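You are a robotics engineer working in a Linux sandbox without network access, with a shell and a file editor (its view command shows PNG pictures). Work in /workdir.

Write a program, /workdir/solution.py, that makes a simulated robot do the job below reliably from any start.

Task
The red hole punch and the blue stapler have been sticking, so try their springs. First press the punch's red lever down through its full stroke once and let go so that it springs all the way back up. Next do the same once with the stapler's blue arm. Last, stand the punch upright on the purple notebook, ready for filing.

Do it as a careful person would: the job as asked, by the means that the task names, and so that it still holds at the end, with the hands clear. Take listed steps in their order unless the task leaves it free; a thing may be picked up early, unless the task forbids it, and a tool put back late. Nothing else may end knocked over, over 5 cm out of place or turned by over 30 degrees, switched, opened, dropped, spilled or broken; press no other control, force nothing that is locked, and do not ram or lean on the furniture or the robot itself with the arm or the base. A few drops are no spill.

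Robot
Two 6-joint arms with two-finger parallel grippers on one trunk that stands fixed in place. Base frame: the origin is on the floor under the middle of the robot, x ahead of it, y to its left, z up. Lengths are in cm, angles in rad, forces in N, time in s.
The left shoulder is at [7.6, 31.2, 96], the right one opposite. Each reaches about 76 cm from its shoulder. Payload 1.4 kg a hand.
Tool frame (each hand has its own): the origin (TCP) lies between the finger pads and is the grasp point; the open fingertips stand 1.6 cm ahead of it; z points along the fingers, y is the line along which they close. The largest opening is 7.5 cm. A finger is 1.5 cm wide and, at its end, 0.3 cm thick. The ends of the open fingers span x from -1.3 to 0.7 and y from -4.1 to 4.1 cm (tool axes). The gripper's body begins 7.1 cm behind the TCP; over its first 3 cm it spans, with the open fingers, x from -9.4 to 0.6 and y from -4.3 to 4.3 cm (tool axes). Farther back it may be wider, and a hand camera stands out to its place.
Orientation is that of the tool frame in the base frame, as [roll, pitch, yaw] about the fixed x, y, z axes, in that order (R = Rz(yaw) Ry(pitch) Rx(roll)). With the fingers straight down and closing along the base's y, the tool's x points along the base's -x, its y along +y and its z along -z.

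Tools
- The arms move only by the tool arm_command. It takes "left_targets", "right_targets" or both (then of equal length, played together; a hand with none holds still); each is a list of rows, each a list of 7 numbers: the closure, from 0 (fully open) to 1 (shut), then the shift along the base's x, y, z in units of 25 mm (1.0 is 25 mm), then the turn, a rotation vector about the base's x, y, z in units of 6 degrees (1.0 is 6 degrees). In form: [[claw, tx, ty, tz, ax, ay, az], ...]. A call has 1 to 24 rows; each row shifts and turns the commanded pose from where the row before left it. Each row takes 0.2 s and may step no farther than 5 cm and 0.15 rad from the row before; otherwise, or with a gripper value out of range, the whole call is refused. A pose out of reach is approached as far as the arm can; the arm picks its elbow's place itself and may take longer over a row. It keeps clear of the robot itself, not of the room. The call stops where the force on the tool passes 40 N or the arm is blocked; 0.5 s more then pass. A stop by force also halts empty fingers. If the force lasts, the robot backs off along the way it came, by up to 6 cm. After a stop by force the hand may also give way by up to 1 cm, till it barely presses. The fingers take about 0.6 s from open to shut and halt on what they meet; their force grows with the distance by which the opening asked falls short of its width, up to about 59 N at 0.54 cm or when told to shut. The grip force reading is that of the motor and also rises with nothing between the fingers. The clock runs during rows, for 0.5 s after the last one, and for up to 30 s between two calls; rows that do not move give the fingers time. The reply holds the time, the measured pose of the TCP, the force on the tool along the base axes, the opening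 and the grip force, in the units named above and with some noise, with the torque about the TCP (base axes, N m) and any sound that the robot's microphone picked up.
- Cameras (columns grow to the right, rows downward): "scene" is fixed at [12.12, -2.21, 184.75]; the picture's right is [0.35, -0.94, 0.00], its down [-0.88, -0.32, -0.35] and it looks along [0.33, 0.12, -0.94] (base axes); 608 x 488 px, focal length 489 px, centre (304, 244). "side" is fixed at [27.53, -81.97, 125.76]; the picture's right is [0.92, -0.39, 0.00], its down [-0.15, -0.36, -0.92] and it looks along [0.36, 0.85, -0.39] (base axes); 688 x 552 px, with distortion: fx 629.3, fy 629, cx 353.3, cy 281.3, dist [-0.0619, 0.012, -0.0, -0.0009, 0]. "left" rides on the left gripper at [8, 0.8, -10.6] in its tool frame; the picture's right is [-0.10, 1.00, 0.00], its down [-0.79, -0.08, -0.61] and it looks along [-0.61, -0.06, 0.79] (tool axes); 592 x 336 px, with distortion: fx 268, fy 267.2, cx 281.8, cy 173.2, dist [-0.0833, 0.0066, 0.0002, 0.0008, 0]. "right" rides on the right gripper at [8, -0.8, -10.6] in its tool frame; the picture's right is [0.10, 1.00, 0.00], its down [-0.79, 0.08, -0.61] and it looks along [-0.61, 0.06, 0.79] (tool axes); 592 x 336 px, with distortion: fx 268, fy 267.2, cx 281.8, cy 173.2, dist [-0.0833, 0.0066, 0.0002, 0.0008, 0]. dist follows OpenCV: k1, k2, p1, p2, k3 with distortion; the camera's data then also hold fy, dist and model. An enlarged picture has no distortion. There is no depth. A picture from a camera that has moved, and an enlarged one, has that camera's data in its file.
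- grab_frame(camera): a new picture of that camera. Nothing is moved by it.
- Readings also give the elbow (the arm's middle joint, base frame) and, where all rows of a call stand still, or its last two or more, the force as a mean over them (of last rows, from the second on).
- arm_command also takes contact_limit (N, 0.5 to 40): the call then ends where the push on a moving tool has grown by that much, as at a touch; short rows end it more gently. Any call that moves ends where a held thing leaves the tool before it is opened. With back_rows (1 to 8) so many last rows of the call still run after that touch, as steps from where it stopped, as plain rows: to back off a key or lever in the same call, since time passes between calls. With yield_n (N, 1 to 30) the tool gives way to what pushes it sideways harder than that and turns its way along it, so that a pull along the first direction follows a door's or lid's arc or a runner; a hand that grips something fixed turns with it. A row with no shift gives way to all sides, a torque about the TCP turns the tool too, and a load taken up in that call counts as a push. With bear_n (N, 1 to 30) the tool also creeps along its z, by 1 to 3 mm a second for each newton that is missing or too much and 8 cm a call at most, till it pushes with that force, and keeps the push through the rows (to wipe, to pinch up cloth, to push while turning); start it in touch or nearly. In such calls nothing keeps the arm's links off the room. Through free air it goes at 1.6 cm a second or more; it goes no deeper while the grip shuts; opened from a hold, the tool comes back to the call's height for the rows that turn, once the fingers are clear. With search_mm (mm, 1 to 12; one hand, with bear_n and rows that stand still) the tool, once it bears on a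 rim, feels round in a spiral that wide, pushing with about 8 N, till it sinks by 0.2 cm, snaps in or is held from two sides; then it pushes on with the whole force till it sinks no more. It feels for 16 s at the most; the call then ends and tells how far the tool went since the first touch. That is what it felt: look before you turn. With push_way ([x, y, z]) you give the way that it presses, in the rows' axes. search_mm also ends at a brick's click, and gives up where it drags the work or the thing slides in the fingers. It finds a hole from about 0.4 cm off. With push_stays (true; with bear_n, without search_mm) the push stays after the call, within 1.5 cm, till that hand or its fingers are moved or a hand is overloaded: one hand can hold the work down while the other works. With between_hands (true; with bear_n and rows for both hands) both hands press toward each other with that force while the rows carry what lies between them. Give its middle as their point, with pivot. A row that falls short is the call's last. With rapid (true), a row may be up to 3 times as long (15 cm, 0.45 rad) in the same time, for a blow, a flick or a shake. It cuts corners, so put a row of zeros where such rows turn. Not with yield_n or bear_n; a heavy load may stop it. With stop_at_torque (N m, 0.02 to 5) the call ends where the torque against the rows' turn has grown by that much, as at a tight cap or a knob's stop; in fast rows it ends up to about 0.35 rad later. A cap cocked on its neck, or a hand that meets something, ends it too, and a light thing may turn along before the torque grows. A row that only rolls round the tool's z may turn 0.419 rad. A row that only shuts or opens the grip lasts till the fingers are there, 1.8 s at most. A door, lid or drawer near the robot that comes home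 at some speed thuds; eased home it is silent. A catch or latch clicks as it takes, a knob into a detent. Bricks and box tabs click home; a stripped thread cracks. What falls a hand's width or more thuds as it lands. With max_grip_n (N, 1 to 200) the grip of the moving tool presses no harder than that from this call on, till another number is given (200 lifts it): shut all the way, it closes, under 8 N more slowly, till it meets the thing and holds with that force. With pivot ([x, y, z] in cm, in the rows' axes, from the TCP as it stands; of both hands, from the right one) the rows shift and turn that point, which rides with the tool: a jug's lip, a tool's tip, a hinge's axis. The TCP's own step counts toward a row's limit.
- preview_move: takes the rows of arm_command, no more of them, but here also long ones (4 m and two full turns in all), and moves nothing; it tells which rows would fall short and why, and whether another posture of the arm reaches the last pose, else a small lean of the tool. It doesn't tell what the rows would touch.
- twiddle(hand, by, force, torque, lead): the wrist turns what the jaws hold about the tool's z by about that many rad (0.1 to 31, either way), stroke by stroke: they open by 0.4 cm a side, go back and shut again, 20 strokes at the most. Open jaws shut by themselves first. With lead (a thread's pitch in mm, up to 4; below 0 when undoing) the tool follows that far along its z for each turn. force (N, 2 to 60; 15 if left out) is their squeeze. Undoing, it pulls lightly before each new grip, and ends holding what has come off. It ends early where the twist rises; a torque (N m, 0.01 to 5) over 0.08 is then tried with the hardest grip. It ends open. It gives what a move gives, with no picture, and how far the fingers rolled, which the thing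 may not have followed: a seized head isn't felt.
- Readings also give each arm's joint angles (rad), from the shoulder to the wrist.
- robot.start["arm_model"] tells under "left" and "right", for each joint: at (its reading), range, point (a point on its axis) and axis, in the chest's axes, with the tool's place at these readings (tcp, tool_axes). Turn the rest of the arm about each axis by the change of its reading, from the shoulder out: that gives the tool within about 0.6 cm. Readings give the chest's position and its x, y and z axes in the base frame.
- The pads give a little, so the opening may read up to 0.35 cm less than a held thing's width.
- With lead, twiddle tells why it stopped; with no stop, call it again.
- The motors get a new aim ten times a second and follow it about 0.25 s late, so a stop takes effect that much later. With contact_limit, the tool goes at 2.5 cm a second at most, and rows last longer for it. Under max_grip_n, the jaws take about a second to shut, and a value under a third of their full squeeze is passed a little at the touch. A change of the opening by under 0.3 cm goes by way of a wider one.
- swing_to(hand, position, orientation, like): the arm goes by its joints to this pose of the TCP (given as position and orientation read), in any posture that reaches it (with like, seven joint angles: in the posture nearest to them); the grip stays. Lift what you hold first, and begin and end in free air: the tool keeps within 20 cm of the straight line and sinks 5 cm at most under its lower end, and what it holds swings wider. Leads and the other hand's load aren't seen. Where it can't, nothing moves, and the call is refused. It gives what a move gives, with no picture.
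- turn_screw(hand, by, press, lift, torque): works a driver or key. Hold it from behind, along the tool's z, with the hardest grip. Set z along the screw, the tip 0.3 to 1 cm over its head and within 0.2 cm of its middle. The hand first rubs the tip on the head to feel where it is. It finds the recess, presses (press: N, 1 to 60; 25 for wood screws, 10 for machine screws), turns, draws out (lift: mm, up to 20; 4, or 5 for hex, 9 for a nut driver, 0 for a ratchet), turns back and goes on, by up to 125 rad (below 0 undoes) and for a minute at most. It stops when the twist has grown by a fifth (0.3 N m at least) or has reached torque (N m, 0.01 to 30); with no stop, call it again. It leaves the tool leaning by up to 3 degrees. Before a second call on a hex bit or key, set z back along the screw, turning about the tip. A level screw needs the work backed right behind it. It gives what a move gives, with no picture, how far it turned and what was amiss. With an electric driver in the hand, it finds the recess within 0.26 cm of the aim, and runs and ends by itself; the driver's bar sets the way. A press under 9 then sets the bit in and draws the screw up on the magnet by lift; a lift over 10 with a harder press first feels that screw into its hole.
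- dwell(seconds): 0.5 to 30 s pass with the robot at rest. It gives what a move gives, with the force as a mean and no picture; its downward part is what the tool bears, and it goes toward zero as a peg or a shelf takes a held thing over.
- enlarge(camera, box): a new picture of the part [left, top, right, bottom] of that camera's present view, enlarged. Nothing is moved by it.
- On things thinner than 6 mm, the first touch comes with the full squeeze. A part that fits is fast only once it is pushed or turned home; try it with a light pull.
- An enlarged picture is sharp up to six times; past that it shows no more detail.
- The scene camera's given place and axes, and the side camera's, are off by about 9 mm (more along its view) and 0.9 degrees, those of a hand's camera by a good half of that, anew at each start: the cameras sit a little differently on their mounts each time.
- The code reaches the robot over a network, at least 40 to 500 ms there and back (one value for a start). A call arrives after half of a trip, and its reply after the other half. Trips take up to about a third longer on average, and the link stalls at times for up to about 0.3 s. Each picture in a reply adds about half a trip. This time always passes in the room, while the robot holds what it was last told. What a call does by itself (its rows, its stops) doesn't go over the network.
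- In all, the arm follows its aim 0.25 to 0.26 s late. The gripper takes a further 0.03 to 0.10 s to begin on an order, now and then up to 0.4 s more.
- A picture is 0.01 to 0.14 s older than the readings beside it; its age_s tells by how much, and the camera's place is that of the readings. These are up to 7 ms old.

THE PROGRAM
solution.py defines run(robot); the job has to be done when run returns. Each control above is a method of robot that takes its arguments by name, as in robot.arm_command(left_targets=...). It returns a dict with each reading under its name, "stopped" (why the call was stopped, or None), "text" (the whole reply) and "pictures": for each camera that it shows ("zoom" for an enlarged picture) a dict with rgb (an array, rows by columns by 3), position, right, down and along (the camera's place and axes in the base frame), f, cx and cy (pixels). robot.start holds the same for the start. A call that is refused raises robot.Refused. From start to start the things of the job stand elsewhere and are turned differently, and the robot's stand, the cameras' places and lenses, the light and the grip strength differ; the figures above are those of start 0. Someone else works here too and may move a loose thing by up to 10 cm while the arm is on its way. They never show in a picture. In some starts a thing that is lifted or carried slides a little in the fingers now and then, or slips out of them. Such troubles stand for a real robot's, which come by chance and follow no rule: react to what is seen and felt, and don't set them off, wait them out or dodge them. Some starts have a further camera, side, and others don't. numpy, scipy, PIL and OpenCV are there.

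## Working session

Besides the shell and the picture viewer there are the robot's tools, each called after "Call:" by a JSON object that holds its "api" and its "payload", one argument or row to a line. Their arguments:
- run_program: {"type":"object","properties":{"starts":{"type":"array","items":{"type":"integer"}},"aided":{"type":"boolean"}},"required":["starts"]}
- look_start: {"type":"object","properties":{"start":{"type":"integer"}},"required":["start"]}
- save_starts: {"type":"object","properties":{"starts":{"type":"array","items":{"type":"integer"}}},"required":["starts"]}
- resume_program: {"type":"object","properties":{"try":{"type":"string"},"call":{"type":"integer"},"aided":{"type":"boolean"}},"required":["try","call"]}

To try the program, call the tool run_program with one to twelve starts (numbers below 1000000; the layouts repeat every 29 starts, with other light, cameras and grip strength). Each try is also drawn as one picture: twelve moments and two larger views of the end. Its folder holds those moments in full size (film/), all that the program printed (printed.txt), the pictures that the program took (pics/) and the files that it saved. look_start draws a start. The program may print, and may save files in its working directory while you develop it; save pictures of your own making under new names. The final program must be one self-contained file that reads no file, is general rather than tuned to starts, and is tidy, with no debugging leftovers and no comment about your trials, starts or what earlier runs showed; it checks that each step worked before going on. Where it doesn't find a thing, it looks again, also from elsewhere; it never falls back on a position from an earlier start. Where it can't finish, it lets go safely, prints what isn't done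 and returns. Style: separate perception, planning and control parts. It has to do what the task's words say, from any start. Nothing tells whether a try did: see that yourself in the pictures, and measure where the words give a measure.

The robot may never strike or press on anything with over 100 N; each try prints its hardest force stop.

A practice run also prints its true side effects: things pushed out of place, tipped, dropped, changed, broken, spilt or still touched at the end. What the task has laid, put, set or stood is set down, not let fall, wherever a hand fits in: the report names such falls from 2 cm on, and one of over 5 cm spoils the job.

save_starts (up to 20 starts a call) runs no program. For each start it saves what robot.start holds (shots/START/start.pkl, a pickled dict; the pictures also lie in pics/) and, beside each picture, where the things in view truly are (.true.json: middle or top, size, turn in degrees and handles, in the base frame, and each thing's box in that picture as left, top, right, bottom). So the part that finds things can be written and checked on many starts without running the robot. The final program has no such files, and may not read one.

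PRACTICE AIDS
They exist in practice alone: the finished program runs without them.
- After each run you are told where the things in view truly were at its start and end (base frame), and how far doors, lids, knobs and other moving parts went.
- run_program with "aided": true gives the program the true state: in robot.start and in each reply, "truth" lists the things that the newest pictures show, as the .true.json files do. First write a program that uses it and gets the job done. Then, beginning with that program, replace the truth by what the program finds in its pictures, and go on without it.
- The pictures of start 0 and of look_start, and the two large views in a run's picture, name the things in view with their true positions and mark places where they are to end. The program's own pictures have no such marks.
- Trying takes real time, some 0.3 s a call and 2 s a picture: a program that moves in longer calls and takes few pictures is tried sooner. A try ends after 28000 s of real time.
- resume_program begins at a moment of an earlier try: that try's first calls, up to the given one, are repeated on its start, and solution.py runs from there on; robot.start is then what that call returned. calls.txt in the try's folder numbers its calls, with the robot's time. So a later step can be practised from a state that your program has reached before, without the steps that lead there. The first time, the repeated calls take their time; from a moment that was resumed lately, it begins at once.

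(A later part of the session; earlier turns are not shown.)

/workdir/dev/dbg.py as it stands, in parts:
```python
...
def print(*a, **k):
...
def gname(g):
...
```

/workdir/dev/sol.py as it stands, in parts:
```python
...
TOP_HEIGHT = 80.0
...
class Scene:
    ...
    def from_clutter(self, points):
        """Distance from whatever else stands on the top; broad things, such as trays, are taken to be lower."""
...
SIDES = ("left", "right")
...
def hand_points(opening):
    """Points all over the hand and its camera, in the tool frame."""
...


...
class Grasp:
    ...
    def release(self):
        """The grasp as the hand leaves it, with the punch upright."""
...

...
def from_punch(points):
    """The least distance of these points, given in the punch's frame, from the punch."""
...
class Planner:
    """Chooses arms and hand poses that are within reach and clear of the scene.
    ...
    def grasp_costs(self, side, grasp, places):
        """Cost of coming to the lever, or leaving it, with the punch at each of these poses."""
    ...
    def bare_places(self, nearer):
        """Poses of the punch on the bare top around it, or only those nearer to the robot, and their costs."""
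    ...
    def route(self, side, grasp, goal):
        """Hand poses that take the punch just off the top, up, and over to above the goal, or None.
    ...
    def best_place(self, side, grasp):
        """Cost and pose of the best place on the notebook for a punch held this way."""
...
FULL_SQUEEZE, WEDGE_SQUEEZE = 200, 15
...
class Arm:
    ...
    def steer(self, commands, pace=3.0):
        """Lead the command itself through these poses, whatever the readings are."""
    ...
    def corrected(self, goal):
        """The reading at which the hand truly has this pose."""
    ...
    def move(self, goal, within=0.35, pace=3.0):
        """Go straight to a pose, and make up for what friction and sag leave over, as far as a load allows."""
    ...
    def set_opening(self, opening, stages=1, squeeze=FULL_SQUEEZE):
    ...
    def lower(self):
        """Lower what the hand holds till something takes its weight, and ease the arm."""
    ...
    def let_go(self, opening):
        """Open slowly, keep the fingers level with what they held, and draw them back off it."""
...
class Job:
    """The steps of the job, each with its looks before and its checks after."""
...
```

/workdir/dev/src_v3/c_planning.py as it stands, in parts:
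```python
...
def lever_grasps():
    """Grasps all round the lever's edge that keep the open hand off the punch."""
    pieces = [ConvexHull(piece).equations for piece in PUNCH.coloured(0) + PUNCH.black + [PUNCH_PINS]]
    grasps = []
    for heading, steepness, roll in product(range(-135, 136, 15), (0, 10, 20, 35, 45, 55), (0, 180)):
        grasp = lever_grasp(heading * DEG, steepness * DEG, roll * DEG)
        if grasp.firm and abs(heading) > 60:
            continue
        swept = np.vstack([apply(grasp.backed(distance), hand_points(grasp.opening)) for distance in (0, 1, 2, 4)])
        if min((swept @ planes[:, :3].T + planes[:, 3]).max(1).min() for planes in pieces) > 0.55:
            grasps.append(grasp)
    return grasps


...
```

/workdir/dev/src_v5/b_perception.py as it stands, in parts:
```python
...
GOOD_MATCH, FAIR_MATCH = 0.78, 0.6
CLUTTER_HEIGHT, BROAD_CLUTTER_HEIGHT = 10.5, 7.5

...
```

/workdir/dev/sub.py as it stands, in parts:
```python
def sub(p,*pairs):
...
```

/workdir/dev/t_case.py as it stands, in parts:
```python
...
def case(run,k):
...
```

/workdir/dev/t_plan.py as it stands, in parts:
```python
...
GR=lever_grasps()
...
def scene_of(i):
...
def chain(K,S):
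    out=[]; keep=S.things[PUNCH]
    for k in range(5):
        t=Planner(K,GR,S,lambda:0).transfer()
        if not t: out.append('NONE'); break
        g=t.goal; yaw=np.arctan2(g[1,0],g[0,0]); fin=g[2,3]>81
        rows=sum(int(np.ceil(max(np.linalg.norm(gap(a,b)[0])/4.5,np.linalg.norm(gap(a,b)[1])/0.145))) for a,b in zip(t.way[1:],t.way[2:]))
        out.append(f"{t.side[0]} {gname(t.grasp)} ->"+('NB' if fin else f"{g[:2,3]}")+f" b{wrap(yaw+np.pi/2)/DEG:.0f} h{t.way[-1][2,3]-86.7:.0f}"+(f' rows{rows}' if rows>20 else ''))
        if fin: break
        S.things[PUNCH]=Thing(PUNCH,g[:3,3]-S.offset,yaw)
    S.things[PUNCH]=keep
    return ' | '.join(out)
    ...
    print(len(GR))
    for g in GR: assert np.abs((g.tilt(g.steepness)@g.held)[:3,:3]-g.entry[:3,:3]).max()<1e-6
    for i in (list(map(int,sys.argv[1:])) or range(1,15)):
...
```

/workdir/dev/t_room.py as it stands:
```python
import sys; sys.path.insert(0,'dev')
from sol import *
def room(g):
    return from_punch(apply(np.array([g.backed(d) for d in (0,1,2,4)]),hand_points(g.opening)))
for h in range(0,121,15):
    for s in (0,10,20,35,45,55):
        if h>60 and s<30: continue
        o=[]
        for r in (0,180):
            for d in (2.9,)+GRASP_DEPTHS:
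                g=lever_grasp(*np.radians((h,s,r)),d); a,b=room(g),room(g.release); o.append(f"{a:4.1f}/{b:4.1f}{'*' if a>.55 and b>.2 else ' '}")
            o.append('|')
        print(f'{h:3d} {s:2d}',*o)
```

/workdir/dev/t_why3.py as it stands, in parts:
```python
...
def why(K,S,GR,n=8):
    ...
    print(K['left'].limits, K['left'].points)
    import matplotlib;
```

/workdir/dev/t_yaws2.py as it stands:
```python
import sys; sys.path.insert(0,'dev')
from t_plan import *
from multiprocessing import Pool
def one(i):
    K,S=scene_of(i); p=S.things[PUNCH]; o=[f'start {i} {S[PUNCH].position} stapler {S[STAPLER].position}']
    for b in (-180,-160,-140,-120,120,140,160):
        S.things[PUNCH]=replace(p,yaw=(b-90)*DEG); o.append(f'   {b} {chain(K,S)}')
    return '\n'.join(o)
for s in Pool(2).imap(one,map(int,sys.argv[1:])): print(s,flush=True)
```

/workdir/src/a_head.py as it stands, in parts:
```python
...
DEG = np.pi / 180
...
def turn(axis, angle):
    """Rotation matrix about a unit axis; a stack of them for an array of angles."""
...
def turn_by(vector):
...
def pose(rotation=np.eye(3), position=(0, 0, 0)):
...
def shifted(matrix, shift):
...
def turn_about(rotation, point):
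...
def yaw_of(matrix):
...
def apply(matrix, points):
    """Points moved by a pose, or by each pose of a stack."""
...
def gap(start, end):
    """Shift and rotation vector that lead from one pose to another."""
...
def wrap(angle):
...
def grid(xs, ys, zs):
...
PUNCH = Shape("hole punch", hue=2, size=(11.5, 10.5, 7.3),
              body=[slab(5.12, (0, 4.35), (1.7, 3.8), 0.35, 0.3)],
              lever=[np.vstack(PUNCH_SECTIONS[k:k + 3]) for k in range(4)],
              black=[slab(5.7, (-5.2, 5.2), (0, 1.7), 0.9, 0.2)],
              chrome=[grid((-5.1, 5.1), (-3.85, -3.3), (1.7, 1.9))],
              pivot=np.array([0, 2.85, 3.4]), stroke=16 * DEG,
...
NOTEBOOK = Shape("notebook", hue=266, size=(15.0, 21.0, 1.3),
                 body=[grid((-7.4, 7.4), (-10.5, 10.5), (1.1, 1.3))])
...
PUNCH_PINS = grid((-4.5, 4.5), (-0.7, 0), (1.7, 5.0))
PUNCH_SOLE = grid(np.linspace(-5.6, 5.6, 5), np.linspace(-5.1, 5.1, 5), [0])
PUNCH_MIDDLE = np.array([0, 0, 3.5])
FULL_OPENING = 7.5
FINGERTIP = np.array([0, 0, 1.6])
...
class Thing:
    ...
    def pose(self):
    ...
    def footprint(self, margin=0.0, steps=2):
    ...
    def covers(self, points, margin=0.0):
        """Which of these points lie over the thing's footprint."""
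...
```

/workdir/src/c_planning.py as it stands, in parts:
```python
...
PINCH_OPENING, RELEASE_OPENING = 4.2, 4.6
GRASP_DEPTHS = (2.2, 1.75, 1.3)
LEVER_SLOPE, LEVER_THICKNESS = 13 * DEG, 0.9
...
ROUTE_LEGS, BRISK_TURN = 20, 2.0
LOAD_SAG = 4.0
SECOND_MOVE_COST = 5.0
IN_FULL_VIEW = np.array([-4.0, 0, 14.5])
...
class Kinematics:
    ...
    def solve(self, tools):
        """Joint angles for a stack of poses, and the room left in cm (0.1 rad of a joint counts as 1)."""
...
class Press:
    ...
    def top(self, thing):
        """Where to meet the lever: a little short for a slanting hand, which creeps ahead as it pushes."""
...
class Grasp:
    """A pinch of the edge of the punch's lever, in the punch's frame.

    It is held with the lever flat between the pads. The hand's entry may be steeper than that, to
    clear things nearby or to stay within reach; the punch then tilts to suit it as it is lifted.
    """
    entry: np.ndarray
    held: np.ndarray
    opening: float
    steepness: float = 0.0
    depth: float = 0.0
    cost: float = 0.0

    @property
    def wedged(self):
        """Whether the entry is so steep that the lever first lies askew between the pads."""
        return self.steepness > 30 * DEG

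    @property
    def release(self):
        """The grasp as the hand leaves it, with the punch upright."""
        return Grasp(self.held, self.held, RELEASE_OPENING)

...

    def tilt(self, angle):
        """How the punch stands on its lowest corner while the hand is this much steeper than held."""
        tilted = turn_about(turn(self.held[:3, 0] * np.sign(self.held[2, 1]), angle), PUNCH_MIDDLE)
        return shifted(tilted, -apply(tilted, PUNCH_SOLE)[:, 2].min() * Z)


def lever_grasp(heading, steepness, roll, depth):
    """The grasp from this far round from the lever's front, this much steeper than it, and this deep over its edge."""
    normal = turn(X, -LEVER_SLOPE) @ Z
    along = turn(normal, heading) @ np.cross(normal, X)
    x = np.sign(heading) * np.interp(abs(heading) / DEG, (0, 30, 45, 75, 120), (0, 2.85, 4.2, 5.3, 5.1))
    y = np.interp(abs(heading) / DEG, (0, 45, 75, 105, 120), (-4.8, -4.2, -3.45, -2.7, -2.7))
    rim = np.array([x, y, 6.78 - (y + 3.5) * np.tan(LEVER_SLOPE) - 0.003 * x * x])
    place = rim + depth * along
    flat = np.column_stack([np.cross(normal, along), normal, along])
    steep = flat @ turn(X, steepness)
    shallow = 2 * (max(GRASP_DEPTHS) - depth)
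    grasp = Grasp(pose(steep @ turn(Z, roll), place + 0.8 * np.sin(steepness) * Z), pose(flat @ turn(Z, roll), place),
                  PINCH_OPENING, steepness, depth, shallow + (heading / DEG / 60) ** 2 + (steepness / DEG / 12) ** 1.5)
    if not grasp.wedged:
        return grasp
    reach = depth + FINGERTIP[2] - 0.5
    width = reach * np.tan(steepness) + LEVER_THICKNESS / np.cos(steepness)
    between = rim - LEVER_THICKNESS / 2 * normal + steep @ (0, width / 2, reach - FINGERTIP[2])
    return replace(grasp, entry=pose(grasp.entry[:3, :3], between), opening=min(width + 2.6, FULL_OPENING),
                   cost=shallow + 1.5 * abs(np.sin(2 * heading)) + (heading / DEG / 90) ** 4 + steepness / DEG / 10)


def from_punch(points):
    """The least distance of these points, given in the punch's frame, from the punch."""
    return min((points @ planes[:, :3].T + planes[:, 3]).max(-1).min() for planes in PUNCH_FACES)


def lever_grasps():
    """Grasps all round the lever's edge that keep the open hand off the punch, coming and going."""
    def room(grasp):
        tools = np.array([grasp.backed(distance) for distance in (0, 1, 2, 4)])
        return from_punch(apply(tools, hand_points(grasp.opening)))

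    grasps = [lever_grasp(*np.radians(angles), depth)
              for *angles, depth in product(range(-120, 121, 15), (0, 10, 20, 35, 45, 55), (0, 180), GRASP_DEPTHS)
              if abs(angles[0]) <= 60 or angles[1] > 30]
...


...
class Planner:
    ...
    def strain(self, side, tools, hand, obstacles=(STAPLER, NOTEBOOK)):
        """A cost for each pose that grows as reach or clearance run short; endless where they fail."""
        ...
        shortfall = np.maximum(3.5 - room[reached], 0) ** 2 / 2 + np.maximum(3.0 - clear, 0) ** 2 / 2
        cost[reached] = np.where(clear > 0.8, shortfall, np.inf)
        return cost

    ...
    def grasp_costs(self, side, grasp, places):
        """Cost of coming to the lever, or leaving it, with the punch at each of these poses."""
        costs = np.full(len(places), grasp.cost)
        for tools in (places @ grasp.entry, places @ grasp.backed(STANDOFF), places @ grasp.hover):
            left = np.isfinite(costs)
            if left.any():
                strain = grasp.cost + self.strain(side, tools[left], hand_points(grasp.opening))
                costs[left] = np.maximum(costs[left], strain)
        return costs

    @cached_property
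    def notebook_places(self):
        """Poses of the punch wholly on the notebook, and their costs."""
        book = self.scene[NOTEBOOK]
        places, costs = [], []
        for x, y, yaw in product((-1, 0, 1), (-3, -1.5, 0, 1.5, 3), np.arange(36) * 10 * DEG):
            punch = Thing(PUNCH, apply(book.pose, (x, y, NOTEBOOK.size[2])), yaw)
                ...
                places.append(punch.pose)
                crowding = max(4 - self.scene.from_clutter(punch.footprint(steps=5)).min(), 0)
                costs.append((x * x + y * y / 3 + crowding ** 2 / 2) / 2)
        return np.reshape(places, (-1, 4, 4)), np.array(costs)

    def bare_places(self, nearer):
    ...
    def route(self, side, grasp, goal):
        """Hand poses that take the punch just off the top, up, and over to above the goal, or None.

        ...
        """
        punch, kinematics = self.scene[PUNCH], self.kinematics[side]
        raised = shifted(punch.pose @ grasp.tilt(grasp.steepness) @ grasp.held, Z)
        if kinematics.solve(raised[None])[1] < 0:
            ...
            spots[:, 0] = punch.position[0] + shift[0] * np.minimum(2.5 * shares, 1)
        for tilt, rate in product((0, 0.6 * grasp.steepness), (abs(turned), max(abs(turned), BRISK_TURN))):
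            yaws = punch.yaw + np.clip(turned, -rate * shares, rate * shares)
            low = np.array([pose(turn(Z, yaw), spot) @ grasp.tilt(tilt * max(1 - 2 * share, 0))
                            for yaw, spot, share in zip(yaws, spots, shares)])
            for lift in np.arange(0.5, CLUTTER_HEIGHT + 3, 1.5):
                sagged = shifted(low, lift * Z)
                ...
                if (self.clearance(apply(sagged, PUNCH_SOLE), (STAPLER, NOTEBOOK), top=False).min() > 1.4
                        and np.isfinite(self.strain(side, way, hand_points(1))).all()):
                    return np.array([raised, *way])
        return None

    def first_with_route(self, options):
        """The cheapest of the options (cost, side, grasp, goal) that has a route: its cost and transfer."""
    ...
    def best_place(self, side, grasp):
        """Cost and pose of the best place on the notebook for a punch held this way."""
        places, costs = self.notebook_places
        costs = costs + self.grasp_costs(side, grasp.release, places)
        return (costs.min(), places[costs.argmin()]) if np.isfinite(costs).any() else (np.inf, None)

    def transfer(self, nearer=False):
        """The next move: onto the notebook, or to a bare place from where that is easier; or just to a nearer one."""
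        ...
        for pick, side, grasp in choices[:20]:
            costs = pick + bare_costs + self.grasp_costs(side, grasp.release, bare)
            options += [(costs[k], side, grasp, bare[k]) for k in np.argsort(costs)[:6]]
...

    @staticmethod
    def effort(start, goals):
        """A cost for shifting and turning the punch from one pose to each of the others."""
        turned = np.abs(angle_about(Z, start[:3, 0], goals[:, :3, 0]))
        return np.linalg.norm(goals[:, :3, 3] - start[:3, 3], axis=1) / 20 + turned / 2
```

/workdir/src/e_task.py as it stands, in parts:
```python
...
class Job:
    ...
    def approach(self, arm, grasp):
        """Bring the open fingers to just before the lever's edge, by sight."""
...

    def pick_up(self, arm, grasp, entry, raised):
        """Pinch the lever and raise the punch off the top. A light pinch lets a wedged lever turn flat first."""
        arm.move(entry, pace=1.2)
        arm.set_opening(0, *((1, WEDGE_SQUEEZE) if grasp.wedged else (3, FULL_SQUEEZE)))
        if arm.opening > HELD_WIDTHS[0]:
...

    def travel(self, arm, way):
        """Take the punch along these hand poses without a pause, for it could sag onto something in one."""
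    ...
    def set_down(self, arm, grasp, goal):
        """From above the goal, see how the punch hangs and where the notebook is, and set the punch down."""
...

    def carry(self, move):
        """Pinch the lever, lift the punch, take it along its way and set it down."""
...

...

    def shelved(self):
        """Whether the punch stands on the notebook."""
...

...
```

```bash
cd /workdir && cat > /tmp/e.py <<'E'
import sys; sys.path.insert(0,'dev')
from sub import *
between('src/c_planning.py','def lever_grasp(heading','def from_punch','''def lever_grasp(heading, steepness, roll, depth):
    """The grasp from this far round from the lever's front, this much steeper than it, and this deep over its edge.

    From behind the lever's side, the hand is steepened about that edge, so that a pad meets it squarely.
    """
    normal = turn(X, -LEVER_SLOPE) @ Z
    square = np.clip(heading, -np.pi / 2, np.pi / 2)
    along, inward = turn(normal, np.array([heading, square])) @ np.cross(normal, X)
    x = np.sign(heading) * np.interp(abs(heading) / DEG, (0, 30, 45, 75), (0, 2.85, 4.2, 5.3))
    y = np.interp(abs(heading) / DEG, (0, 45, 75, 105, 135), (-4.8, -4.2, -3.45, -2.7, -2.2))
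    rim = np.array([x, y, 6.78 - (y + 3.5) * np.tan(LEVER_SLOPE) - 0.003 * x * x])
    held = pose(np.column_stack([np.cross(normal, along), normal, along]) @ turn(Z, roll), rim + depth * along)
    steepen = turn(np.cross(normal, inward), steepness)
    entry = pose(steepen @ held[:3, :3], held[:3, 3] + 0.8 * np.sin(steepness) * Z)
    shallow = 2 * (max(GRASP_DEPTHS) - depth)
    grasp = Grasp(entry, held, PINCH_OPENING, depth, shallow + (heading / DEG / 60) ** 2 + (steepness / DEG / 12) ** 1.5)
    if not grasp.wedged:
        return grasp
    reach = depth + FINGERTIP[2] - 0.5
    span = reach * np.cos(heading - square) + 0.7 * abs(np.sin(heading - square))
    width = span * np.tan(steepness) + LEVER_THICKNESS / np.cos(steepness)
    between = rim - LEVER_THICKNESS / 2 * normal + steepen @ (width / 2 * normal + (reach - FINGERTIP[2]) * along)
    return replace(grasp, entry=pose(entry[:3, :3], between), opening=min(width + 2.6, FULL_OPENING),
                   cost=shallow + 1.5 * abs(np.sin(2 * heading)) + (heading / DEG / 90) ** 4 + steepness / DEG / 10)


''')
sub('src/c_planning.py',('''    steepness: float = 0.0
    depth''','''    depth'''),
('''    @property
    def wedged(self):''','''    @cached_property
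    def steepness(self):
        return np.linalg.norm(gap(self.entry, self.held)[1])

    @property
    def wedged(self):'''),
('''    def tilt(self, angle):
        """How the punch stands on its lowest corner while the hand is this much steeper than held."""
        tilted = turn_about(turn(self.held[:3, 0] * np.sign(self.held[2, 1]), angle), PUNCH_MIDDLE)
''','''    def tilt(self, share=1.0):
        """How the held punch stands on its lowest corner while the hand keeps this share of its entry's steepness."""
        tilted = turn_about(turn_by(share * gap(self.held, self.entry)[1]), PUNCH_MIDDLE)
'''),
('grasp.tilt(grasp.steepness)','grasp.tilt()'),('product((0, 0.6 * grasp.steepness),','product((0, 0.6),'),
('range(-120, 121, 15)','range(-135, 136, 15)'),
('''                crowding = max(4 - self.scene.from_clutter(punch.footprint(steps=5)).min(), 0)
                costs.append((x * x + y * y / 3 + crowding ** 2 / 2) / 2)
''','''                crowding = max(4 - self.scene.from_clutter(punch.footprint(steps=5)).min(), 0)
                close_to_edge = sum(not book.covers(punch.footprint(margin)).all() for margin in (0, 0.5, 1.0))
                costs.append((x * x + y * y / 3 + crowding ** 2 / 2 + close_to_edge) / 2)
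'''))
sub('dev/t_plan.py',('g.tilt(g.steepness)','g.tilt()'))
sub('dev/t_why3.py',('g.tilt(g.steepness)','g.tilt()'),("    import matplotlib; \n",""))
sub('dev/t_room.py',('range(0,121,15)','range(75,151,15)'),('(2.9,)+',''),('(0,10,20,35,45,55)','(20,35,45,55,65)'),('if h>60 and s<30: continue','pass'))
E
python3 /tmp/e.py && sh dev/build.sh dev/dbg.py && python3 dev/t_room.py; cat > /tmp/t.py <<'E'
import sys; sys.path.insert(0,'dev')
from t_why3 import *
K,S=case('030_start118',2); print(chain(K,S)); why(K,S,GR,8)
K,S=case('027_start89',1); print(chain(K,S)); why(K,S,GR,8)
E
python3 /tmp/t.py
```

```text
 75 20  0.7/ 0.5*  0.7/ 0.6*  1.0/ 1.1* |  0.7/ 1.4*  0.7/ 1.4*  1.1/ 1.6* |
 75 35  1.0/ 0.5*  1.0/ 0.6*  1.1/ 1.1* |  1.0/ 1.4*  1.0/ 1.4*  1.1/ 1.6* |
 75 45  0.9/ 0.5*  0.9/ 0.6*  0.9/ 1.1* |  0.9/ 1.4*  0.9/ 1.4*  0.9/ 1.6* |
 75 55  0.4/ 0.5   0.6/ 0.6*  0.8/ 1.1* |  0.4/ 1.4   0.6/ 1.4*  0.8/ 1.6* |
 75 65 -0.2/ 0.5  -0.1/ 0.6   0.1/ 1.1  | -0.2/ 1.4  -0.1/ 1.4   0.1/ 1.6  |
 90 20  0.2/ 0.3   0.6/ 0.4*  0.9/ 0.4* |  0.6/ 1.2*  0.9/ 1.3*  1.1/ 1.4* |
 90 35  0.9/ 0.3*  1.0/ 0.4*  0.9/ 0.4* |  1.0/ 1.2*  1.0/ 1.3*  1.0/ 1.4* |
 90 45  0.9/ 0.3*  0.9/ 0.4*  0.9/ 0.4* |  0.9/ 1.2*  0.9/ 1.3*  0.9/ 1.4* |
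 90 55  0.4/ 0.3   0.6/ 0.4*  0.7/ 0.4* |  0.4/ 1.2   0.6/ 1.3*  0.7/ 1.4* |
 90 65 -0.2/ 0.3  -0.1/ 0.4   0.1/ 0.4  | -0.2/ 1.2  -0.1/ 1.3   0.1/ 1.4  |
105 20  0.3/-0.4   0.2/-0.3   0.4/ 0.0  |  0.7/ 1.0*  0.8/ 1.2*  1.0/ 1.2* |
105 35  0.4/-0.4   0.7/-0.3   1.0/ 0.0  |  1.0/ 1.0*  1.0/ 1.2*  1.1/ 1.2* |
105 45  0.7/-0.4   0.8/-0.3   1.0/ 0.0  |  1.0/ 1.0*  1.0/ 1.2*  1.0/ 1.2* |
105 55  0.4/-0.4   0.6/-0.3   0.7/ 0.0  |  0.4/ 1.0   0.6/ 1.2*  0.7/ 1.2* |
105 65 -0.3/-0.4  -0.2/-0.3   0.1/ 0.0  | -0.3/ 1.0  -0.2/ 1.2   0.1/ 1.2  |
120 20 -0.3/-0.7  -0.1/-0.8   0.2/-0.6  |  0.8/ 0.7*  0.8/ 0.9*  1.0/ 1.1* |
120 35 -0.3/-0.7   0.1/-0.8   0.4/-0.6  |  1.0/ 0.7*  1.0/ 0.9*  1.0/ 1.1* |
120 45  0.1/-0.7   0.3/-0.8   0.6/-0.6  |  0.9/ 0.7*  0.9/ 0.9*  0.9/ 1.1* |
120 55  0.1/-0.7   0.3/-0.8   0.7/-0.6  |  0.5/ 0.7   0.6/ 0.9*  0.7/ 1.1* |
120 65 -0.2/-0.7  -0.2/-0.8   0.0/-0.6  | -0.2/ 0.7  -0.2/ 0.9   0.2/ 1.1  |
135 20 -0.7/-1.0  -0.7/-0.9  -0.6/-1.0  |  0.9/ 0.4*  1.0/ 0.6*  0.9/ 0.7* |
135 35 -0.7/-1.0  -0.8/-0.9  -0.6/-1.0  |  1.0/ 0.4*  1.0/ 0.6*  0.9/ 0.7* |
135 45 -0.5/-1.0  -0.4/-0.9  -0.2/-1.0  |  1.0/ 0.4*  1.0/ 0.6*  0.9/ 0.7* |
135 55 -0.5/-1.0  -0.1/-0.9   0.0/-1.0  |  0.7/ 0.4*  0.8/ 0.6*  0.7/ 0.7* |
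135 65 -1.0/-1.0  -0.7/-0.9  -0.3/-1.0  | -0.1/ 0.4   0.0/ 0.6   0.3/ 0.7  |
150 20 -1.0/-1.0  -1.0/-1.0  -1.0/-1.0  |  0.9/ 0.2*  0.8/ 0.3*  1.0/ 0.3* |
150 35 -0.8/-1.0  -0.8/-1.0  -0.7/-1.0  |  0.9/ 0.2*  0.9/ 0.3*  0.9/ 0.3* |
150 45 -0.7/-1.0  -0.8/-1.0  -0.8/-1.0  |  0.9/ 0.2*  0.9/ 0.3*  0.9/ 0.3* |
150 55 -0.6/-1.0  -0.5/-1.0  -0.6/-1.0  |  0.9/ 0.2*  0.9/ 0.3*  0.8/ 0.3* |
150 65 -0.7/-1.0  -0.7/-1.0  -0.7/-1.0  |  0.2/ 0.2   0.4/ 0.3   0.4/ 0.3  |
l d105/m55/n1.75 ->NB b-110 h16
   left d121/m55/n1.3 [10.4 11.7 11.6] [2.6 5.1 7.4] [-5.8  6.7 -5.9] [60.2 34.5 90.1] [7.1]
   left d121/m55/n1.75 [ 9.9 11.7 11.6] [2.4 4.8 7.3] [-5.8  6.7 -5.9] [60.7 34.4 89.9] [6.8]
   left d105/m55/n1.3 [6.4 9.5 9.3] [2.2 4.4 6.8] [-7.   6.1 -4.6] [63.8 36.2 89.7] [3.2]
   left d105/m55/n1.75 [6.  9.1 8.9] [2.1 4.2 6.7] [-7.   6.1 -4.6] [64.3 36.  89.6] [3.]
   left d121/m45/n1.3 [11.3 10.9 10.3] [1.6 3.6 6.1] [-7.   5.5 -4.6] [61.6 35.9 89.1] [10.4]
   left d121/m45/n1.75 [11.3 11.1 10.5] [1.4 3.4 5.9] [-7.   5.7 -4.6] [62.  35.9 88.9] [10.1]
   left d90/m55/n1.3 [1.6 3.2 2.4] [1.2 3.3 6.3] [-7.   6.1 -4.6] [65.8 37.  88.7] [-1.5]
   left d121/m45/n2.2 [11.3 11.3 10.7] [1.2 3.3 5.8] [-7.   5.9 -4.6] [62.4 35.9 88.6] [9.8]
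NONE
   left d136/m55/n2.2 [ 9.  11.3 11. ] [0.4 2.7 4.6] [-3.7  5.  -2.1] [66.7 36.8 87.6] [6.4]
   left d136/m55/n1.75 [ 9.5 11.3 11. ] [0.4 2.7 4.6] [-3.2  5.5 -3.4] [64.8 36.4 87.5] [6.7]
   left d136/m55/n1.3 [10.  11.3 11. ] [0.4 2.8 4.7] [-3.2  5.4 -3.4] [64.4 36.4 87.6] [7.1]
   left d121/m55/n1.3 [ 6.9 11.2 11.8] [0.1 2.  4.4] [-3.7  5.  -2.1] [66.8 37.4 87.6] [3.9]
   left d90/m35/n2.2 [1.6 4.4 4.5] [0.  0.  3.7] [-5.8  5.9 -7.1] [67.3 42.5 87.1] [0.1]
   left d90/m35/n1.75 [1.9 4.6 4.7] [0.  0.  3.9] [-5.8  5.7 -7.1] [66.9 42.7 87.4] [0.3]
   left d90/m35/n1.3 [2.1 4.8 4.9] [0.  0.2 4.2] [-2.5  5.6 -7.1] [64.5 40.5 86.9] [0.5]
   left d90/m45/n1.3 [0.1 2.4 2.1] [0.  0.6 5.3] [ 0.7  6.  -7.1] [62.3 37.9 87.4] [-2.2]
```

```bash
cd /workdir && sed -i 's/= 10.5, 7.5/= 10.5, 7.0/' src/b_perception.py && sh dev/build.sh dev/dbg.py && OMP_NUM_THREADS=1 OPENBLAS_NUM_THREADS=1 python3 dev/t_yaws2.py 2 4 5 10 13 8 && cat > /tmp/t.py <<'E'
import sys; sys.path.insert(0,'dev')
from t_why3 import *
K,S=case('027_start89',1); print(chain(K,S))
E
python3 /tmp/t.py
```

```text
start 2 [66.7 22.7 80. ] stapler [64.1  9.9 80. ]
   -180 NONE
   -160 l d105/m45/n1.75 ->NB b-120 h16
   -140 l d105/m55/n1.75 ->NB b-120 h16
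   -120 l d90/m45/n2.2 ->NB b-110 h16
   120 l d-105/m45/u2.2 ->NB b50 h16
   140 l d-105/m55/u1.3 ->NB b50 h16
   160 l d-121/m55/u1.3 ->NB b70 h16
start 4 [56.1 25.2 80. ] stapler [58.9  9.9 80. ]
   -180 NONE
   -160 l d121/m55/n1.75 ->NB b-160 h16
   -140 l d105/m55/n1.75 ->NB b-140 h16
   -120 l d59/m55/n1.3 ->NB b-80 h16
   120 l d-75/m35/u2.2 ->NB b20 h16
   140 l d-90/m45/u2.2 ->NB b40 h16
   160 l d-105/m45/u2.2 ->NB b50 h16
start 5 [61.5 31.5 80. ] stapler [64.1 15.  80. ]
   -180 l d-121/m45/u2.2 ->NB b90 h16
   -160 NONE
   -140 l d121/m55/n1.75 ->NB b-150 h16
   -120 l d105/m55/n1.75 ->NB b-90 h16
   120 l d-59/m35/u2.2 ->NB b10 h16
   140 l d-90/m45/u2.2 ->NB b30 h16
   160 l d-105/m45/u2.2 ->NB b70 h16
start 10 [66.7 17.7 80. ] stapler [59.2  5.  80. ]
   -180 NONE
   -160 l d121/m55/n1.75 ->NB b-150 h16
   -140 l d105/m45/n2.2 ->NB b-110 h16
   -120 l d75/m45/n1.75 ->NB b-90 h16
   120 l d-105/m45/u2.2 ->NB b50 h16
   140 l d-121/m45/u1.3 ->NB b80 h16
   160 NONE
start 13 [54.3 20.7 80. ] stapler [58.9 10.  80. ]
   -180 l d105/m35/n1.75 ->NB b-90 h16
   -160 l d90/m45/n2.2 ->NB b-90 h16
   -140 l d75/m45/n2.2 ->NB b-90 h16
   -120 l d44/m35/n2.2 ->NB b-80 h16
   120 r d-75/m35/n1.75 ->NB b40 h16
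   140 NONE
   160 NONE
start 8 [63.4 27.3 80. ] stapler [58.9  9.9 80. ]
   -180 NONE
   -160 NONE
   -140 NONE
   -120 NONE
   120 l d-75/m35/u2.2 ->NB b20 h16
   140 l d-90/m35/u2.2 ->NB b30 h16
   160 l d-105/m35/u2.2 ->NB b70 h16
NONE
```

```bash
cd /workdir && cat > /tmp/t.py <<'E'
import sys; sys.path.insert(0,'dev')
from t_why3 import *
G3=[g for g in [lever_grasp(*np.radians(a),d) for *a,d in product((-150,150),(35,45,55),(0,180),GRASP_DEPTHS)] if from_punch(apply(g.release.entry,hand_points(4.6)))>0.15]
def picks(K,S):
    P=Planner(K,GR,S,lambda:0); start=S[PUNCH].pose
    o=sorted([(round(P.grasp_costs(sd,g,start[None])[0],1),sd,gname(g),round(P.best_place(sd,g)[0],1)) for sd,g in product(SIDES,GR+G3) if P.grasp_costs(sd,g,start[None])[0]<np.inf])
    print('   ',len(o),[' '.join(map(str,x)) for x in o[:5]])
    if not o: why(K,S,GR+G3,2)
K,S=case('027_start89',1); picks(K,S)
for i,bs in ((2,[180]),(4,[180]),(5,[-160]),(10,[180,160]),(13,[140,160]),(8,[180,-160,-140,-120])):
    K,S=scene_of(i)
    for b in bs:
        S.things[PUNCH]=replace(S.things[PUNCH],yaw=(b-90)*DEG); print(i,b,S[PUNCH].position); picks(K,S)
E
python3 /tmp/t.py
```

```text
    0 []
   left d136/m55/n1.3 [10.  11.3 11. ] [0.6 2.8 4.7] [-3.2  5.4 -3.4] [64.4 36.4 87.6] [7.1]
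   left d136/m55/n2.2 [ 9.  11.3 11. ] [0.6 2.8 4.6] [-3.7  5.  -2.1] [66.7 36.8 87.6] [6.4]
2 180 [66.7 22.7 80. ]
    8 ['12.4 left d121/m45/n2.2 inf', '12.5 left d121/m55/n1.75 inf', '12.6 left d121/m45/n1.75 inf', '13.2 left d121/m45/n1.3 inf', '13.5 left d121/m55/n1.3 inf']
4 180 [56.1 25.2 80. ]
    14 ['10.6 left d-121/m45/u2.2 4.8', '11.1 left d-121/m45/u1.75 6.0', '11.2 left d-121/m55/u1.75 6.0', '11.3 left d105/m55/n1.75 2.5', '12.5 left d-121/m45/u1.3 4.7']
5 -160 [61.5 31.5 80. ]
    3 ['13.9 left d-136/m55/u2.2 inf', '14.7 left d-136/m55/u1.75 inf', '15.5 left d-136/m55/u1.3 inf']
10 180 [66.7 17.7 80. ]
    6 ['12.1 left d121/m55/n1.75 4.9', '12.2 left d121/m45/n1.75 4.9', '12.9 left d121/m45/n1.3 5.1', '12.9 left d121/m55/n1.3 5.1', '13.9 left d136/m55/n2.2 inf']
10 160 [66.7 17.7 80. ]
    3 ['14.0 left d-136/m55/u2.2 inf', '14.9 left d-121/m55/u1.75 7.3', '16.1 left d-136/m55/u1.3 inf']
13 140 [54.3 20.7 80. ]
    3 ['13.9 left d136/m55/n2.2 inf', '14.7 left d136/m55/n1.75 inf', '15.5 left d136/m55/n1.3 inf']
13 160 [54.3 20.7 80. ]
    10 ['10.5 left d121/m45/n2.2 inf', '10.9 left d121/m55/n1.75 inf', '11.6 left d121/m45/n1.75 inf', '11.9 left d121/m55/n1.3 inf', '12.1 left d121/m45/n1.3 inf']
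8 180 [63.4 27.3 80. ]
    11 ['10.7 left d-121/m45/u2.2 4.8', '11.2 left d-121/m55/u1.75 4.6', '11.6 left d-121/m45/u1.75 4.6', '12.0 left d-121/m55/u1.3 3.7', '12.4 left d-121/m45/u1.3 3.7']
8 -160 [63.4 27.3 80. ]
    3 ['14.2 left d-136/m55/u2.2 inf', '15.0 left d-136/m55/u1.75 inf', '15.8 left d-136/m55/u1.3 inf']
8 -140 [63.4 27.3 80. ]
    0 []
   left d136/m55/n1.3 [9.8 9.  8.4] [0.6 2.4 4.4] [-3.2  5.4 -3.4] [58.7 36.6 87.6] [12.4]
   left d136/m55/n1.75 [9.9 9.2 8.6] [0.5 2.3 4.4] [-3.2  5.5 -3.4] [59.1 36.7 87.5] [12.4]
8 -120 [63.4 27.3 80. ]
    5 ['13.9 left d136/m55/n2.2 inf', '14.1 left d136/m45/n1.75 inf', '14.7 left d136/m55/n1.75 inf', '14.9 left d136/m45/n1.3 inf', '15.5 left d136/m55/n1.3 inf']
```

```bash
cd /workdir && cat > /tmp/e.py <<'E'
import sys; sys.path.insert(0,'dev')
from sub import *
sub('src/a_head.py',('''PUNCH_SOLE = grid(np.linspace(-5.6, 5.6, 5), np.linspace(-5.1, 5.1, 5), [0])''','''PUNCH_BOX = grid(np.linspace(-5.6, 5.6, 5), np.linspace(-5.1, 5.1, 5), (0, 7))'''))
s=open('src/c_planning.py').read().replace('PUNCH_SOLE','PUNCH_BOX'); open('src/c_planning.py','w').write(s)
sub('src/c_planning.py',
('''    def tilt(self, share=1.0):''','''    @property
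    def raised(self):
        """Where the hand has the punch just off the top."""
        return shifted(self.tilt() @ self.held, Z)

    def lays_askew(self, goal):
        """Whether the punch is put down at this pose as it was taken up: on the top, a level hand has no room."""
        return self.wedged and goal[2, 3] < TOP_HEIGHT + NOTEBOOK.size[2] / 2

    def tilt(self, share=1.0):'''),
('''"""Hand poses that take the punch just off the top, up, and over to above the goal, or None.''','''"""Hand poses that take the raised punch up, and over to above the goal, or None.'''),
('''        raised = shifted(punch.pose @ grasp.tilt() @ grasp.held, Z)
        if kinematics.solve(raised[None])[1] < 0:
''','''        if kinematics.solve(punch.pose[None] @ grasp.raised)[1] < 0:
'''),
('''        for tilt, rate in product((0, 0.6), (abs(turned), max(abs(turned), BRISK_TURN))):
''','''        levelling = np.maximum(1 - 2 * shares, 0)
        tiltings = [np.ones_like(shares)] if grasp.lays_askew(goal) else [0 * levelling, 0.6 * levelling]
        for tilts, rate in product(tiltings, (abs(turned), max(abs(turned), BRISK_TURN))):
'''),
('''            low = np.array([pose(turn(Z, yaw), spot) @ grasp.tilt(tilt * max(1 - 2 * share, 0))
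                            for yaw, spot, share in zip(yaws, spots, shares)])
''','''            low = np.array([pose(turn(Z, yaw), spot) @ grasp.tilt(tilt) for yaw, spot, tilt in zip(yaws, spots, tilts)])
'''),
('return np.array([raised, *way])','return way'),
('self.grasp_costs(side, grasp.release, bare)','self.grasp_costs(side, grasp if grasp.wedged else grasp.release, bare)'))
sub('src/e_task.py',
('''    def pick_up(self, arm, grasp, entry, raised):''','''    def pick_up(self, arm, grasp, place):'''),
('''        arm.move(entry, pace=1.2)
''','''        entry, raised = place @ grasp.entry, place @ grasp.raised
        arm.move(entry, pace=1.2)
'''))
between('src/e_task.py','    def carry(self, move):','    def shelved','''    @staticmethod
    def lay_back(arm, grasp, place):
        """Undo a pick-up at this place: lower the punch as it hangs, and let a wedged lever turn askew again."""
        with suppress(Setback):
            arm.move(shifted(place @ grasp.raised, 3 * Z), within=1.0, pace=2.0)
        arm.lower()
        entry = place @ grasp.entry
        if grasp.wedged and np.linalg.norm(gap(arm.pose, entry)[0]) < 9:
            arm.set_opening(0, squeeze=WEDGE_SQUEEZE)
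            arm.steer([arm.corrected(entry)], pace=1.0)
            arm.set_opening(grasp.opening, stages=5, squeeze=WEDGE_SQUEEZE)

    def carry(self, move):
        """Pinch the lever, lift the punch, take it along its way and set it down; after a setback, put it back."""
        arm, grasp = self.arms[move.side], move.grasp
        place = self.approach(arm, grasp).pose
        way = np.array([place @ np.linalg.inv(self.scene[PUNCH].pose) @ move.way[0], *move.way[1:]])
        opening = grasp.opening
        try:
            self.pick_up(arm, grasp, place)
            arm.move(way[0], within=1.0, pace=2.0)
            self.travel(arm, way)
            if grasp.lays_askew(move.goal):
                self.lay_back(arm, grasp, shifted(move.goal, place[:3, 3] - self.scene[PUNCH].position))
            else:
                self.set_down(arm, grasp, move.goal)
                opening = RELEASE_OPENING
        except Setback:
            if arm.holds:
                with suppress(Setback):
                    self.travel(arm, way[::-1])
                self.lay_back(arm, grasp, place)
            raise
        finally:
            arm.let_go(opening)

''')
sub('dev/t_plan.py',('zip(t.way[1:],t.way[2:])','zip(t.way,t.way[1:])'))
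E
python3 /tmp/e.py && sh dev/build.sh dev/dbg.py && time OMP_NUM_THREADS=1 OPENBLAS_NUM_THREADS=1 python3 dev/t_yaws2.py 2 4 5 10 13 8
```

```text
start 2 [66.7 22.7 80. ] stapler [64.1  9.9 80. ]
   -180 l d136/m55/n2.2 ->[56.7 20.7] b-105 h10 | l d59/m10/n2.2 ->NB b-90 h16
   -160 l d105/m45/n1.75 ->NB b-120 h16
   -140 l d105/m55/n1.75 ->NB b-120 h16
   -120 l d90/m45/n2.2 ->NB b-110 h16
   120 l d-105/m45/u2.2 ->NB b50 h16
   140 l d-105/m55/u1.3 ->NB b50 h16
   160 l d-121/m55/u1.3 ->NB b70 h16
start 4 [56.1 25.2 80. ] stapler [58.9  9.9 80. ]
   -180 l d-121/m45/u2.2 ->[54.1 21.2] b90 h9 | r d-44/m0/n2.2 ->NB b10 h16
   -160 l d121/m55/n1.75 ->NB b-160 h16
   -140 l d105/m55/n1.75 ->NB b-140 h16
   -120 l d59/m55/n1.3 ->NB b-80 h16
   120 l d-75/m35/u2.2 ->NB b20 h16
   140 l d-90/m45/u2.2 ->NB b40 h16
   160 l d-105/m45/u2.2 ->NB b50 h16
start 5 [61.5 31.5 80. ] stapler [64.1 15.  80. ]
   -180 l d-121/m45/u2.2 ->NB b90 h16
   -160 l d-136/m55/u2.2 ->[57.5 25.5] b90 h10 | r d-29/m0/n2.2 ->NB b10 h16
   -140 l d121/m55/n1.75 ->NB b-150 h16
   -120 l d105/m55/n1.75 ->NB b-90 h16
   120 l d-59/m35/u2.2 ->NB b10 h16
   140 l d-90/m45/u2.2 ->NB b30 h16
   160 l d-105/m45/u2.2 ->NB b70 h16
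start 10 [66.7 17.7 80. ] stapler [59.2  5.  80. ]
   -180 l d136/m55/n2.2 ->[54.7 21.7] b-105 h10 | l d90/m35/n2.2 ->NB b-90 h16
   -160 l d121/m55/n1.75 ->NB b-150 h16
   -140 l d105/m45/n2.2 ->NB b-110 h16
   -120 l d75/m45/n1.75 ->NB b-90 h16
   120 l d-105/m45/u2.2 ->NB b50 h16
   140 l d-121/m45/u1.3 ->NB b80 h16
   160 l d-136/m55/u2.2 ->[52.7 15.7] b105 h10 | r d-44/m0/n2.2 ->NB b10 h16
start 13 [54.3 20.7 80. ] stapler [58.9 10.  80. ]
   -180 l d105/m35/n1.75 ->NB b-90 h16
   -160 l d90/m45/n2.2 ->NB b-90 h16
   -140 l d75/m45/n2.2 ->NB b-90 h16
   -120 l d44/m35/n2.2 ->NB b-80 h16
   120 r d-75/m35/n1.75 ->NB b40 h16
   140 l d136/m55/n2.2 ->[54.3 24.7] b-105 h13 | l d90/m35/n2.2 ->NB b-90 h16
   160 l d121/m45/n2.2 ->[56.3 28.7] b-90 h9 | l d90/m35/n2.2 ->NB b-90 h16
start 8 [63.4 27.3 80. ] stapler [58.9  9.9 80. ]
   -180 l d-136/m45/u2.2 ->[53.4 19.3] b90 h11 | r d-44/m0/n2.2 ->NB b10 h16
   -160 l d-136/m55/u2.2 ->[53.4 25.3] b105 h10 | r d-44/m10/n2.2 ->NB b10 h16
   -140 NONE
   -120 NONE
   120 l d-75/m35/u2.2 ->NB b20 h16
   140 l d-90/m35/u2.2 ->NB b30 h16
   160 l d-105/m35/u2.2 ->NB b70 h16
real	2m36.100s
user	4m36.315s
sys	0m0.807s
```

```bash
cd /workdir && cat > /tmp/t.py <<'E'
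import sys; sys.path.insert(0,'dev')
from t_why3 import *
K,S=scene_of(8); S.things[PUNCH]=replace(S.things[PUNCH],yaw=(-120-90)*DEG)
P=Planner(K,GR,S,lambda:0); start=S[PUNCH].pose; bare,bc=P.bare_places(False)
for sd,g in product(SIDES,GR):
    if P.grasp_costs(sd,g,start[None])[0]<np.inf:
        c=P.grasp_costs(sd,g,bare)+bc; ok=np.isfinite(c); b=np.array([wrap(yaw_of(x)+np.pi/2)/DEG for x in bare])
        print(gname(g),ok.sum(),np.unique(b[ok].round()))
        for bb in np.unique(b[ok].round()):
            if abs(bb)<125:
                k=np.argmin(np.where(b.round()==bb,c,np.inf)); print('    ',bb,bare[k][:2,3],round(c[k],1),P.route(sd,g,bare[k]) is not None)
E
python3 /tmp/t.py
```

```text
d136/m45/n1.75 111 [-180. -165. -150. -135. -120. -105.  165.]
     -120.0 [53.4 23.3] 12.9 True
     -105.0 [55.4 25.3] 14.1 True
d136/m45/n1.3 109 [-180. -165. -150. -135. -120. -105.  165.]
     -120.0 [53.4 23.3] 13.4 True
     -105.0 [55.4 25.3] 14.9 True
d136/m55/n2.2 130 [-180. -165. -150. -135. -120. -105.  135.  150.  165.]
     -120.0 [55.4 23.3] 13.9 True
     -105.0 [55.4 25.3] 13.9 True
d136/m55/n1.75 126 [-180. -165. -150. -135. -120. -105.  135.  150.  165.]
     -120.0 [53.4 23.3] 14.1 True
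     -105.0 [55.4 25.3] 14.7 True
d136/m55/n1.3 125 [-180. -165. -150. -135. -120. -105.  135.  150.  165.]
     -120.0 [53.4 23.3] 14.5 True
     -105.0 [55.4 25.3] 15.5 True
```

```bash
cd /workdir && cat > /tmp/e.py <<'E'
import sys; sys.path.insert(0,'dev')
from sub import *
between('src/c_planning.py','    def transfer(self, nearer','    @staticmethod\n    def effort','''    def onward_costs(self, places):
        """For each of these poses of the punch, the cost of getting it onto the notebook from there in one move."""
        costs = np.full(len(places), np.inf)
        for side, grasp in product(SIDES, self.grasps):
            if grasp.depth == max(GRASP_DEPTHS) and (end := self.best_place(side, grasp)[0]) < np.inf:
                costs = np.minimum(costs, end + self.grasp_costs(side, grasp, places))
        return costs

    def transfer(self, nearer=False):
        """The next move: onto the notebook, or to a bare place from where that is easier; or just to a nearer one."""
        start = self.scene[PUNCH].pose
        picks = [(self.grasp_costs(side, grasp, start[None])[0] + self.whim(), side, grasp)
                 for side, grasp in product(SIDES, self.grasps)]
        picks = sorted((pick for pick in picks if pick[0] < np.inf), key=lambda pick: pick[0])
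        options = []
        for pick, side, grasp in [] if nearer else picks:
            cost, goal = self.best_place(side, grasp)
            options.append((pick + cost, side, grasp, goal))
        direct = self.first_with_route(options)
        if not picks or direct[0] < picks[0][0] + SECOND_MOVE_COST:
            return direct[1]
        bare, bare_costs = self.bare_places(nearer)
        bare_costs += SECOND_MOVE_COST + self.effort(start, bare) + self.onward_costs(bare)
        bare, bare_costs = bare[bare_costs < np.inf], bare_costs[bare_costs < np.inf]
        options = []
        for pick, side, grasp in picks[:20]:
            costs = pick + bare_costs + self.grasp_costs(side, grasp if grasp.wedged else grasp.release, bare)
            options += [(costs[k], side, grasp, bare[k]) for k in np.argsort(costs)[:6]]
        return min(direct, self.first_with_route(options), key=lambda each: each[0])[1]

''')
sub('src/c_planning.py',('''        cost[reached] = np.where(clear > 0.8, shortfall, np.inf)''','''        cost[reached] = np.select([clear > 0.8, clear > 0.3], [shortfall, shortfall + TIGHT_FIT_COST], np.inf)'''),
('SECOND_MOVE_COST = 5.0','SECOND_MOVE_COST, TIGHT_FIT_COST = 5.0, 15.0'),
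('np.isfinite(self.strain(side, way, hand_points(1))).all()','self.strain(side, way, hand_points(1)).max() < TIGHT_FIT_COST'))
E
python3 /tmp/e.py && sh dev/build.sh dev/dbg.py && time OMP_NUM_THREADS=1 OPENBLAS_NUM_THREADS=1 python3 dev/t_yaws2.py 2 5 13 8; cat > /tmp/t.py <<'E'
import sys; sys.path.insert(0,'dev')
from t_why3 import *
K,S=case('027_start89',1); t0=time.time(); print(chain(K,S),time.time()-t0)
E
python3 /tmp/t.py
```

```text
start 2 [66.7 22.7 80. ] stapler [64.1  9.9 80. ]
   -180 l d136/m55/n2.2 ->NB b-150 h16
   -160 l d105/m45/n1.75 ->NB b-120 h16
   -140 l d105/m55/n1.75 ->NB b-120 h16
   -120 l d90/m45/n2.2 ->NB b-110 h16
   120 l d-105/m45/u2.2 ->NB b50 h16
   140 l d-105/m55/u1.3 ->NB b50 h16
   160 l d-121/m55/u1.3 ->NB b70 h16
start 5 [61.5 31.5 80. ] stapler [64.1 15.  80. ]
   -180 l d-121/m45/u2.2 ->NB b90 h16
   -160 l d105/m55/n1.75 ->NB b-90 h16
   -140 l d121/m55/n1.75 ->NB b-150 h16
   -120 l d105/m55/n1.75 ->NB b-90 h16
   120 l d-59/m35/u2.2 ->NB b10 h16
   140 l d-90/m45/u2.2 ->NB b30 h16
   160 l d-105/m45/u2.2 ->NB b70 h16
start 13 [54.3 20.7 80. ] stapler [58.9 10.  80. ]
   -180 l d105/m35/n1.75 ->NB b-90 h16
   -160 l d90/m45/n2.2 ->NB b-90 h16
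   -140 l d75/m45/n2.2 ->NB b-90 h16
   -120 l d44/m35/n2.2 ->NB b-80 h16
   120 r d-75/m35/n1.75 ->NB b40 h16
   140 l d-121/m55/u1.75 ->NB b90 h16
   160 l d121/m45/n2.2 ->[54.3 22.7] b-105 h9 | l d90/m35/n2.2 ->NB b-90 h16
start 8 [63.4 27.3 80. ] stapler [58.9  9.9 80. ]
   -180 l d-136/m45/u2.2 ->NB b90 h16
   -160 l d-136/m55/u2.2 ->[53.4 25.3] b105 h10 | r d-44/m10/n2.2 ->NB b10 h16
   -140 l d121/m55/n1.3 ->NB b-110 h16
   -120 l d105/m55/n1.75 ->NB b-90 h16
   120 l d-75/m35/u2.2 ->NB b20 h16
   140 l d-90/m35/u2.2 ->NB b30 h16
   160 l d-105/m35/u2.2 ->NB b70 h16
l d121/m55/n1.75 ->NB b-140 h16 7.115028142929077
real	1m21.719s
user	2m11.543s
sys	0m1.100s
```

```bash
cd /workdir && cat > /tmp/e.py <<'E'
import sys; sys.path.insert(0,'dev')
from sub import *
sub('src/c_planning.py',
('''        """Cost of coming to the lever, or leaving it, with the punch at each of these poses."""
        costs = np.full(len(places), grasp.cost)
''','''        """Strain of coming to the lever, or leaving it, with the punch at each of these poses."""
        costs = np.zeros(len(places))
'''),
('''                strain = grasp.cost + self.strain(side, tools[left], hand_points(grasp.opening))
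                costs[left] = np.maximum(costs[left], strain)
''','''                costs[left] = np.maximum(costs[left], self.strain(side, tools[left], hand_points(grasp.opening)))
'''),
('''        """Cost and pose of the best place on the notebook for a punch held this way."""
        places, costs = self.notebook_places
        costs = costs + self''','''        """Cost and pose of the best place on the notebook; on the long way there, a poor grasp counts once more."""
        places, costs = self.notebook_places
        costs = costs + grasp.cost + self'''),
('costs = np.minimum(costs, end + self.grasp_costs','costs = np.minimum(costs, grasp.cost + end + self.grasp_costs'),
('picks = [(self.grasp_costs(side','picks = [(grasp.cost + self.grasp_costs(side'))
E
python3 /tmp/e.py && cat > dev/x7.py <<'E'

# ---- skip presses; first move must be an askew one
Job.press = lambda *a: None
_tr0 = Planner.transfer; _first = [True]
def _transfer(self, nearer=False):
    if not _first[0]: return _tr0(self, nearer)
    _first[0] = False; fwr = self.first_with_route
    self.first_with_route = lambda opts: fwr([o for o in opts if o[0] < np.inf and o[2].lays_askew(o[3])])
    self.grasps = [g for g in self.grasps if not g.wedged or FILTER(g)]
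    gc = self.grasp_costs; start = self.scene[PUNCH].pose
    self.grasp_costs = lambda sd, g, pl: gc(sd, g, pl) + (np.inf if len(pl) == 1 and not g.wedged and np.allclose(pl[0], start) else 0)
    return _tr0(self, nearer)
Planner.transfer = _transfer
FILTER = lambda g: abs(float(gname(g).split('/')[0][1:])) > 100
E
sh dev/build.sh dev/dbg.py dev/x7.py; OMP_NUM_THREADS=1 python3 dev/t_plan.py
```

```text
396
1 l55/0/x0 l65/0/x0 [62.6 21.5] b99: l d-90/m55/u1.75 ->[54.6 27.5] b75 h10 | r d-15/m10/n2.2 ->NB b0 h16 0.4s 10.8s
2 l55/-35/x0 l55/0/x0 [66.7 22.7] b-133: l d105/m45/n2.2 ->[58.7 18.7] b-90 h9 | l d44/m0/n2.2 ->NB b-80 h16 1.2s 12.0s
3 l75/0/x0 l65/0/x0 [53.4 26.9] b-58: l d44/m10/n2.2 ->NB b-90 h16 0.1s 2.9s
4 l70/0/x0 l65/0/x0 [56.1 25.2] b99: r d-44/m10/n2.2 ->NB b10 h16 0.2s 2.4s
5 l65/0/x0 l55/35/x0 [61.5 31.5] b-63: l d44/m0/n2.2 ->NB b-90 h16 0.6s 3.0s
6 l75/0/x0 l65/0/x0 [52.  19.6] b87: r d-29/m10/n2.2 ->NB b0 h16 0.2s 2.7s
7 l60/30/x0 l55/0/x0 [69.2 24.6] b-25: l d15/m20/u2.2 ->[59.2 16.6] b0 h13 | r d15/m0/n2.2 ->NB b-10 h16 0.6s 6.7s
8 l60/0/x0 l65/0/x0 [63.4 27.3] b28: l d-15/m0/u2.2 ->NB b-10 h16 0.3s 2.3s
9 l65/0/x0 l60/0/x0 [60.9 27. ] b31: l d-15/m0/n2.2 ->NB b0 h16 0.3s 2.6s
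10 l55/-35/x0 l60/0/x0 [66.7 17.7] b83: r d-59/m10/n1.75 ->NB b20 h16 0.7s 10.3s
11 l70/0/x0 l60/0/x0 [59.  24.9] b-19: l d0/m0/n2.2 ->NB b-10 h16 0.2s 2.1s
12 l75/0/x0 l65/0/x0 [51.4 24.4] b-102: l d90/m35/n2.2 ->NB b-90 h16 0.1s 5.5s
13 l75/0/x0 l65/0/x0 [54.3 20.7] b18: r d0/m0/n2.2 ->NB b-10 h16 0.1s 2.8s
14 l70/0/x0 l65/0/x0 [58.4 28.5] b66: l d-44/m0/u2.2 ->NB b0 h16 0.2s 2.8s
```

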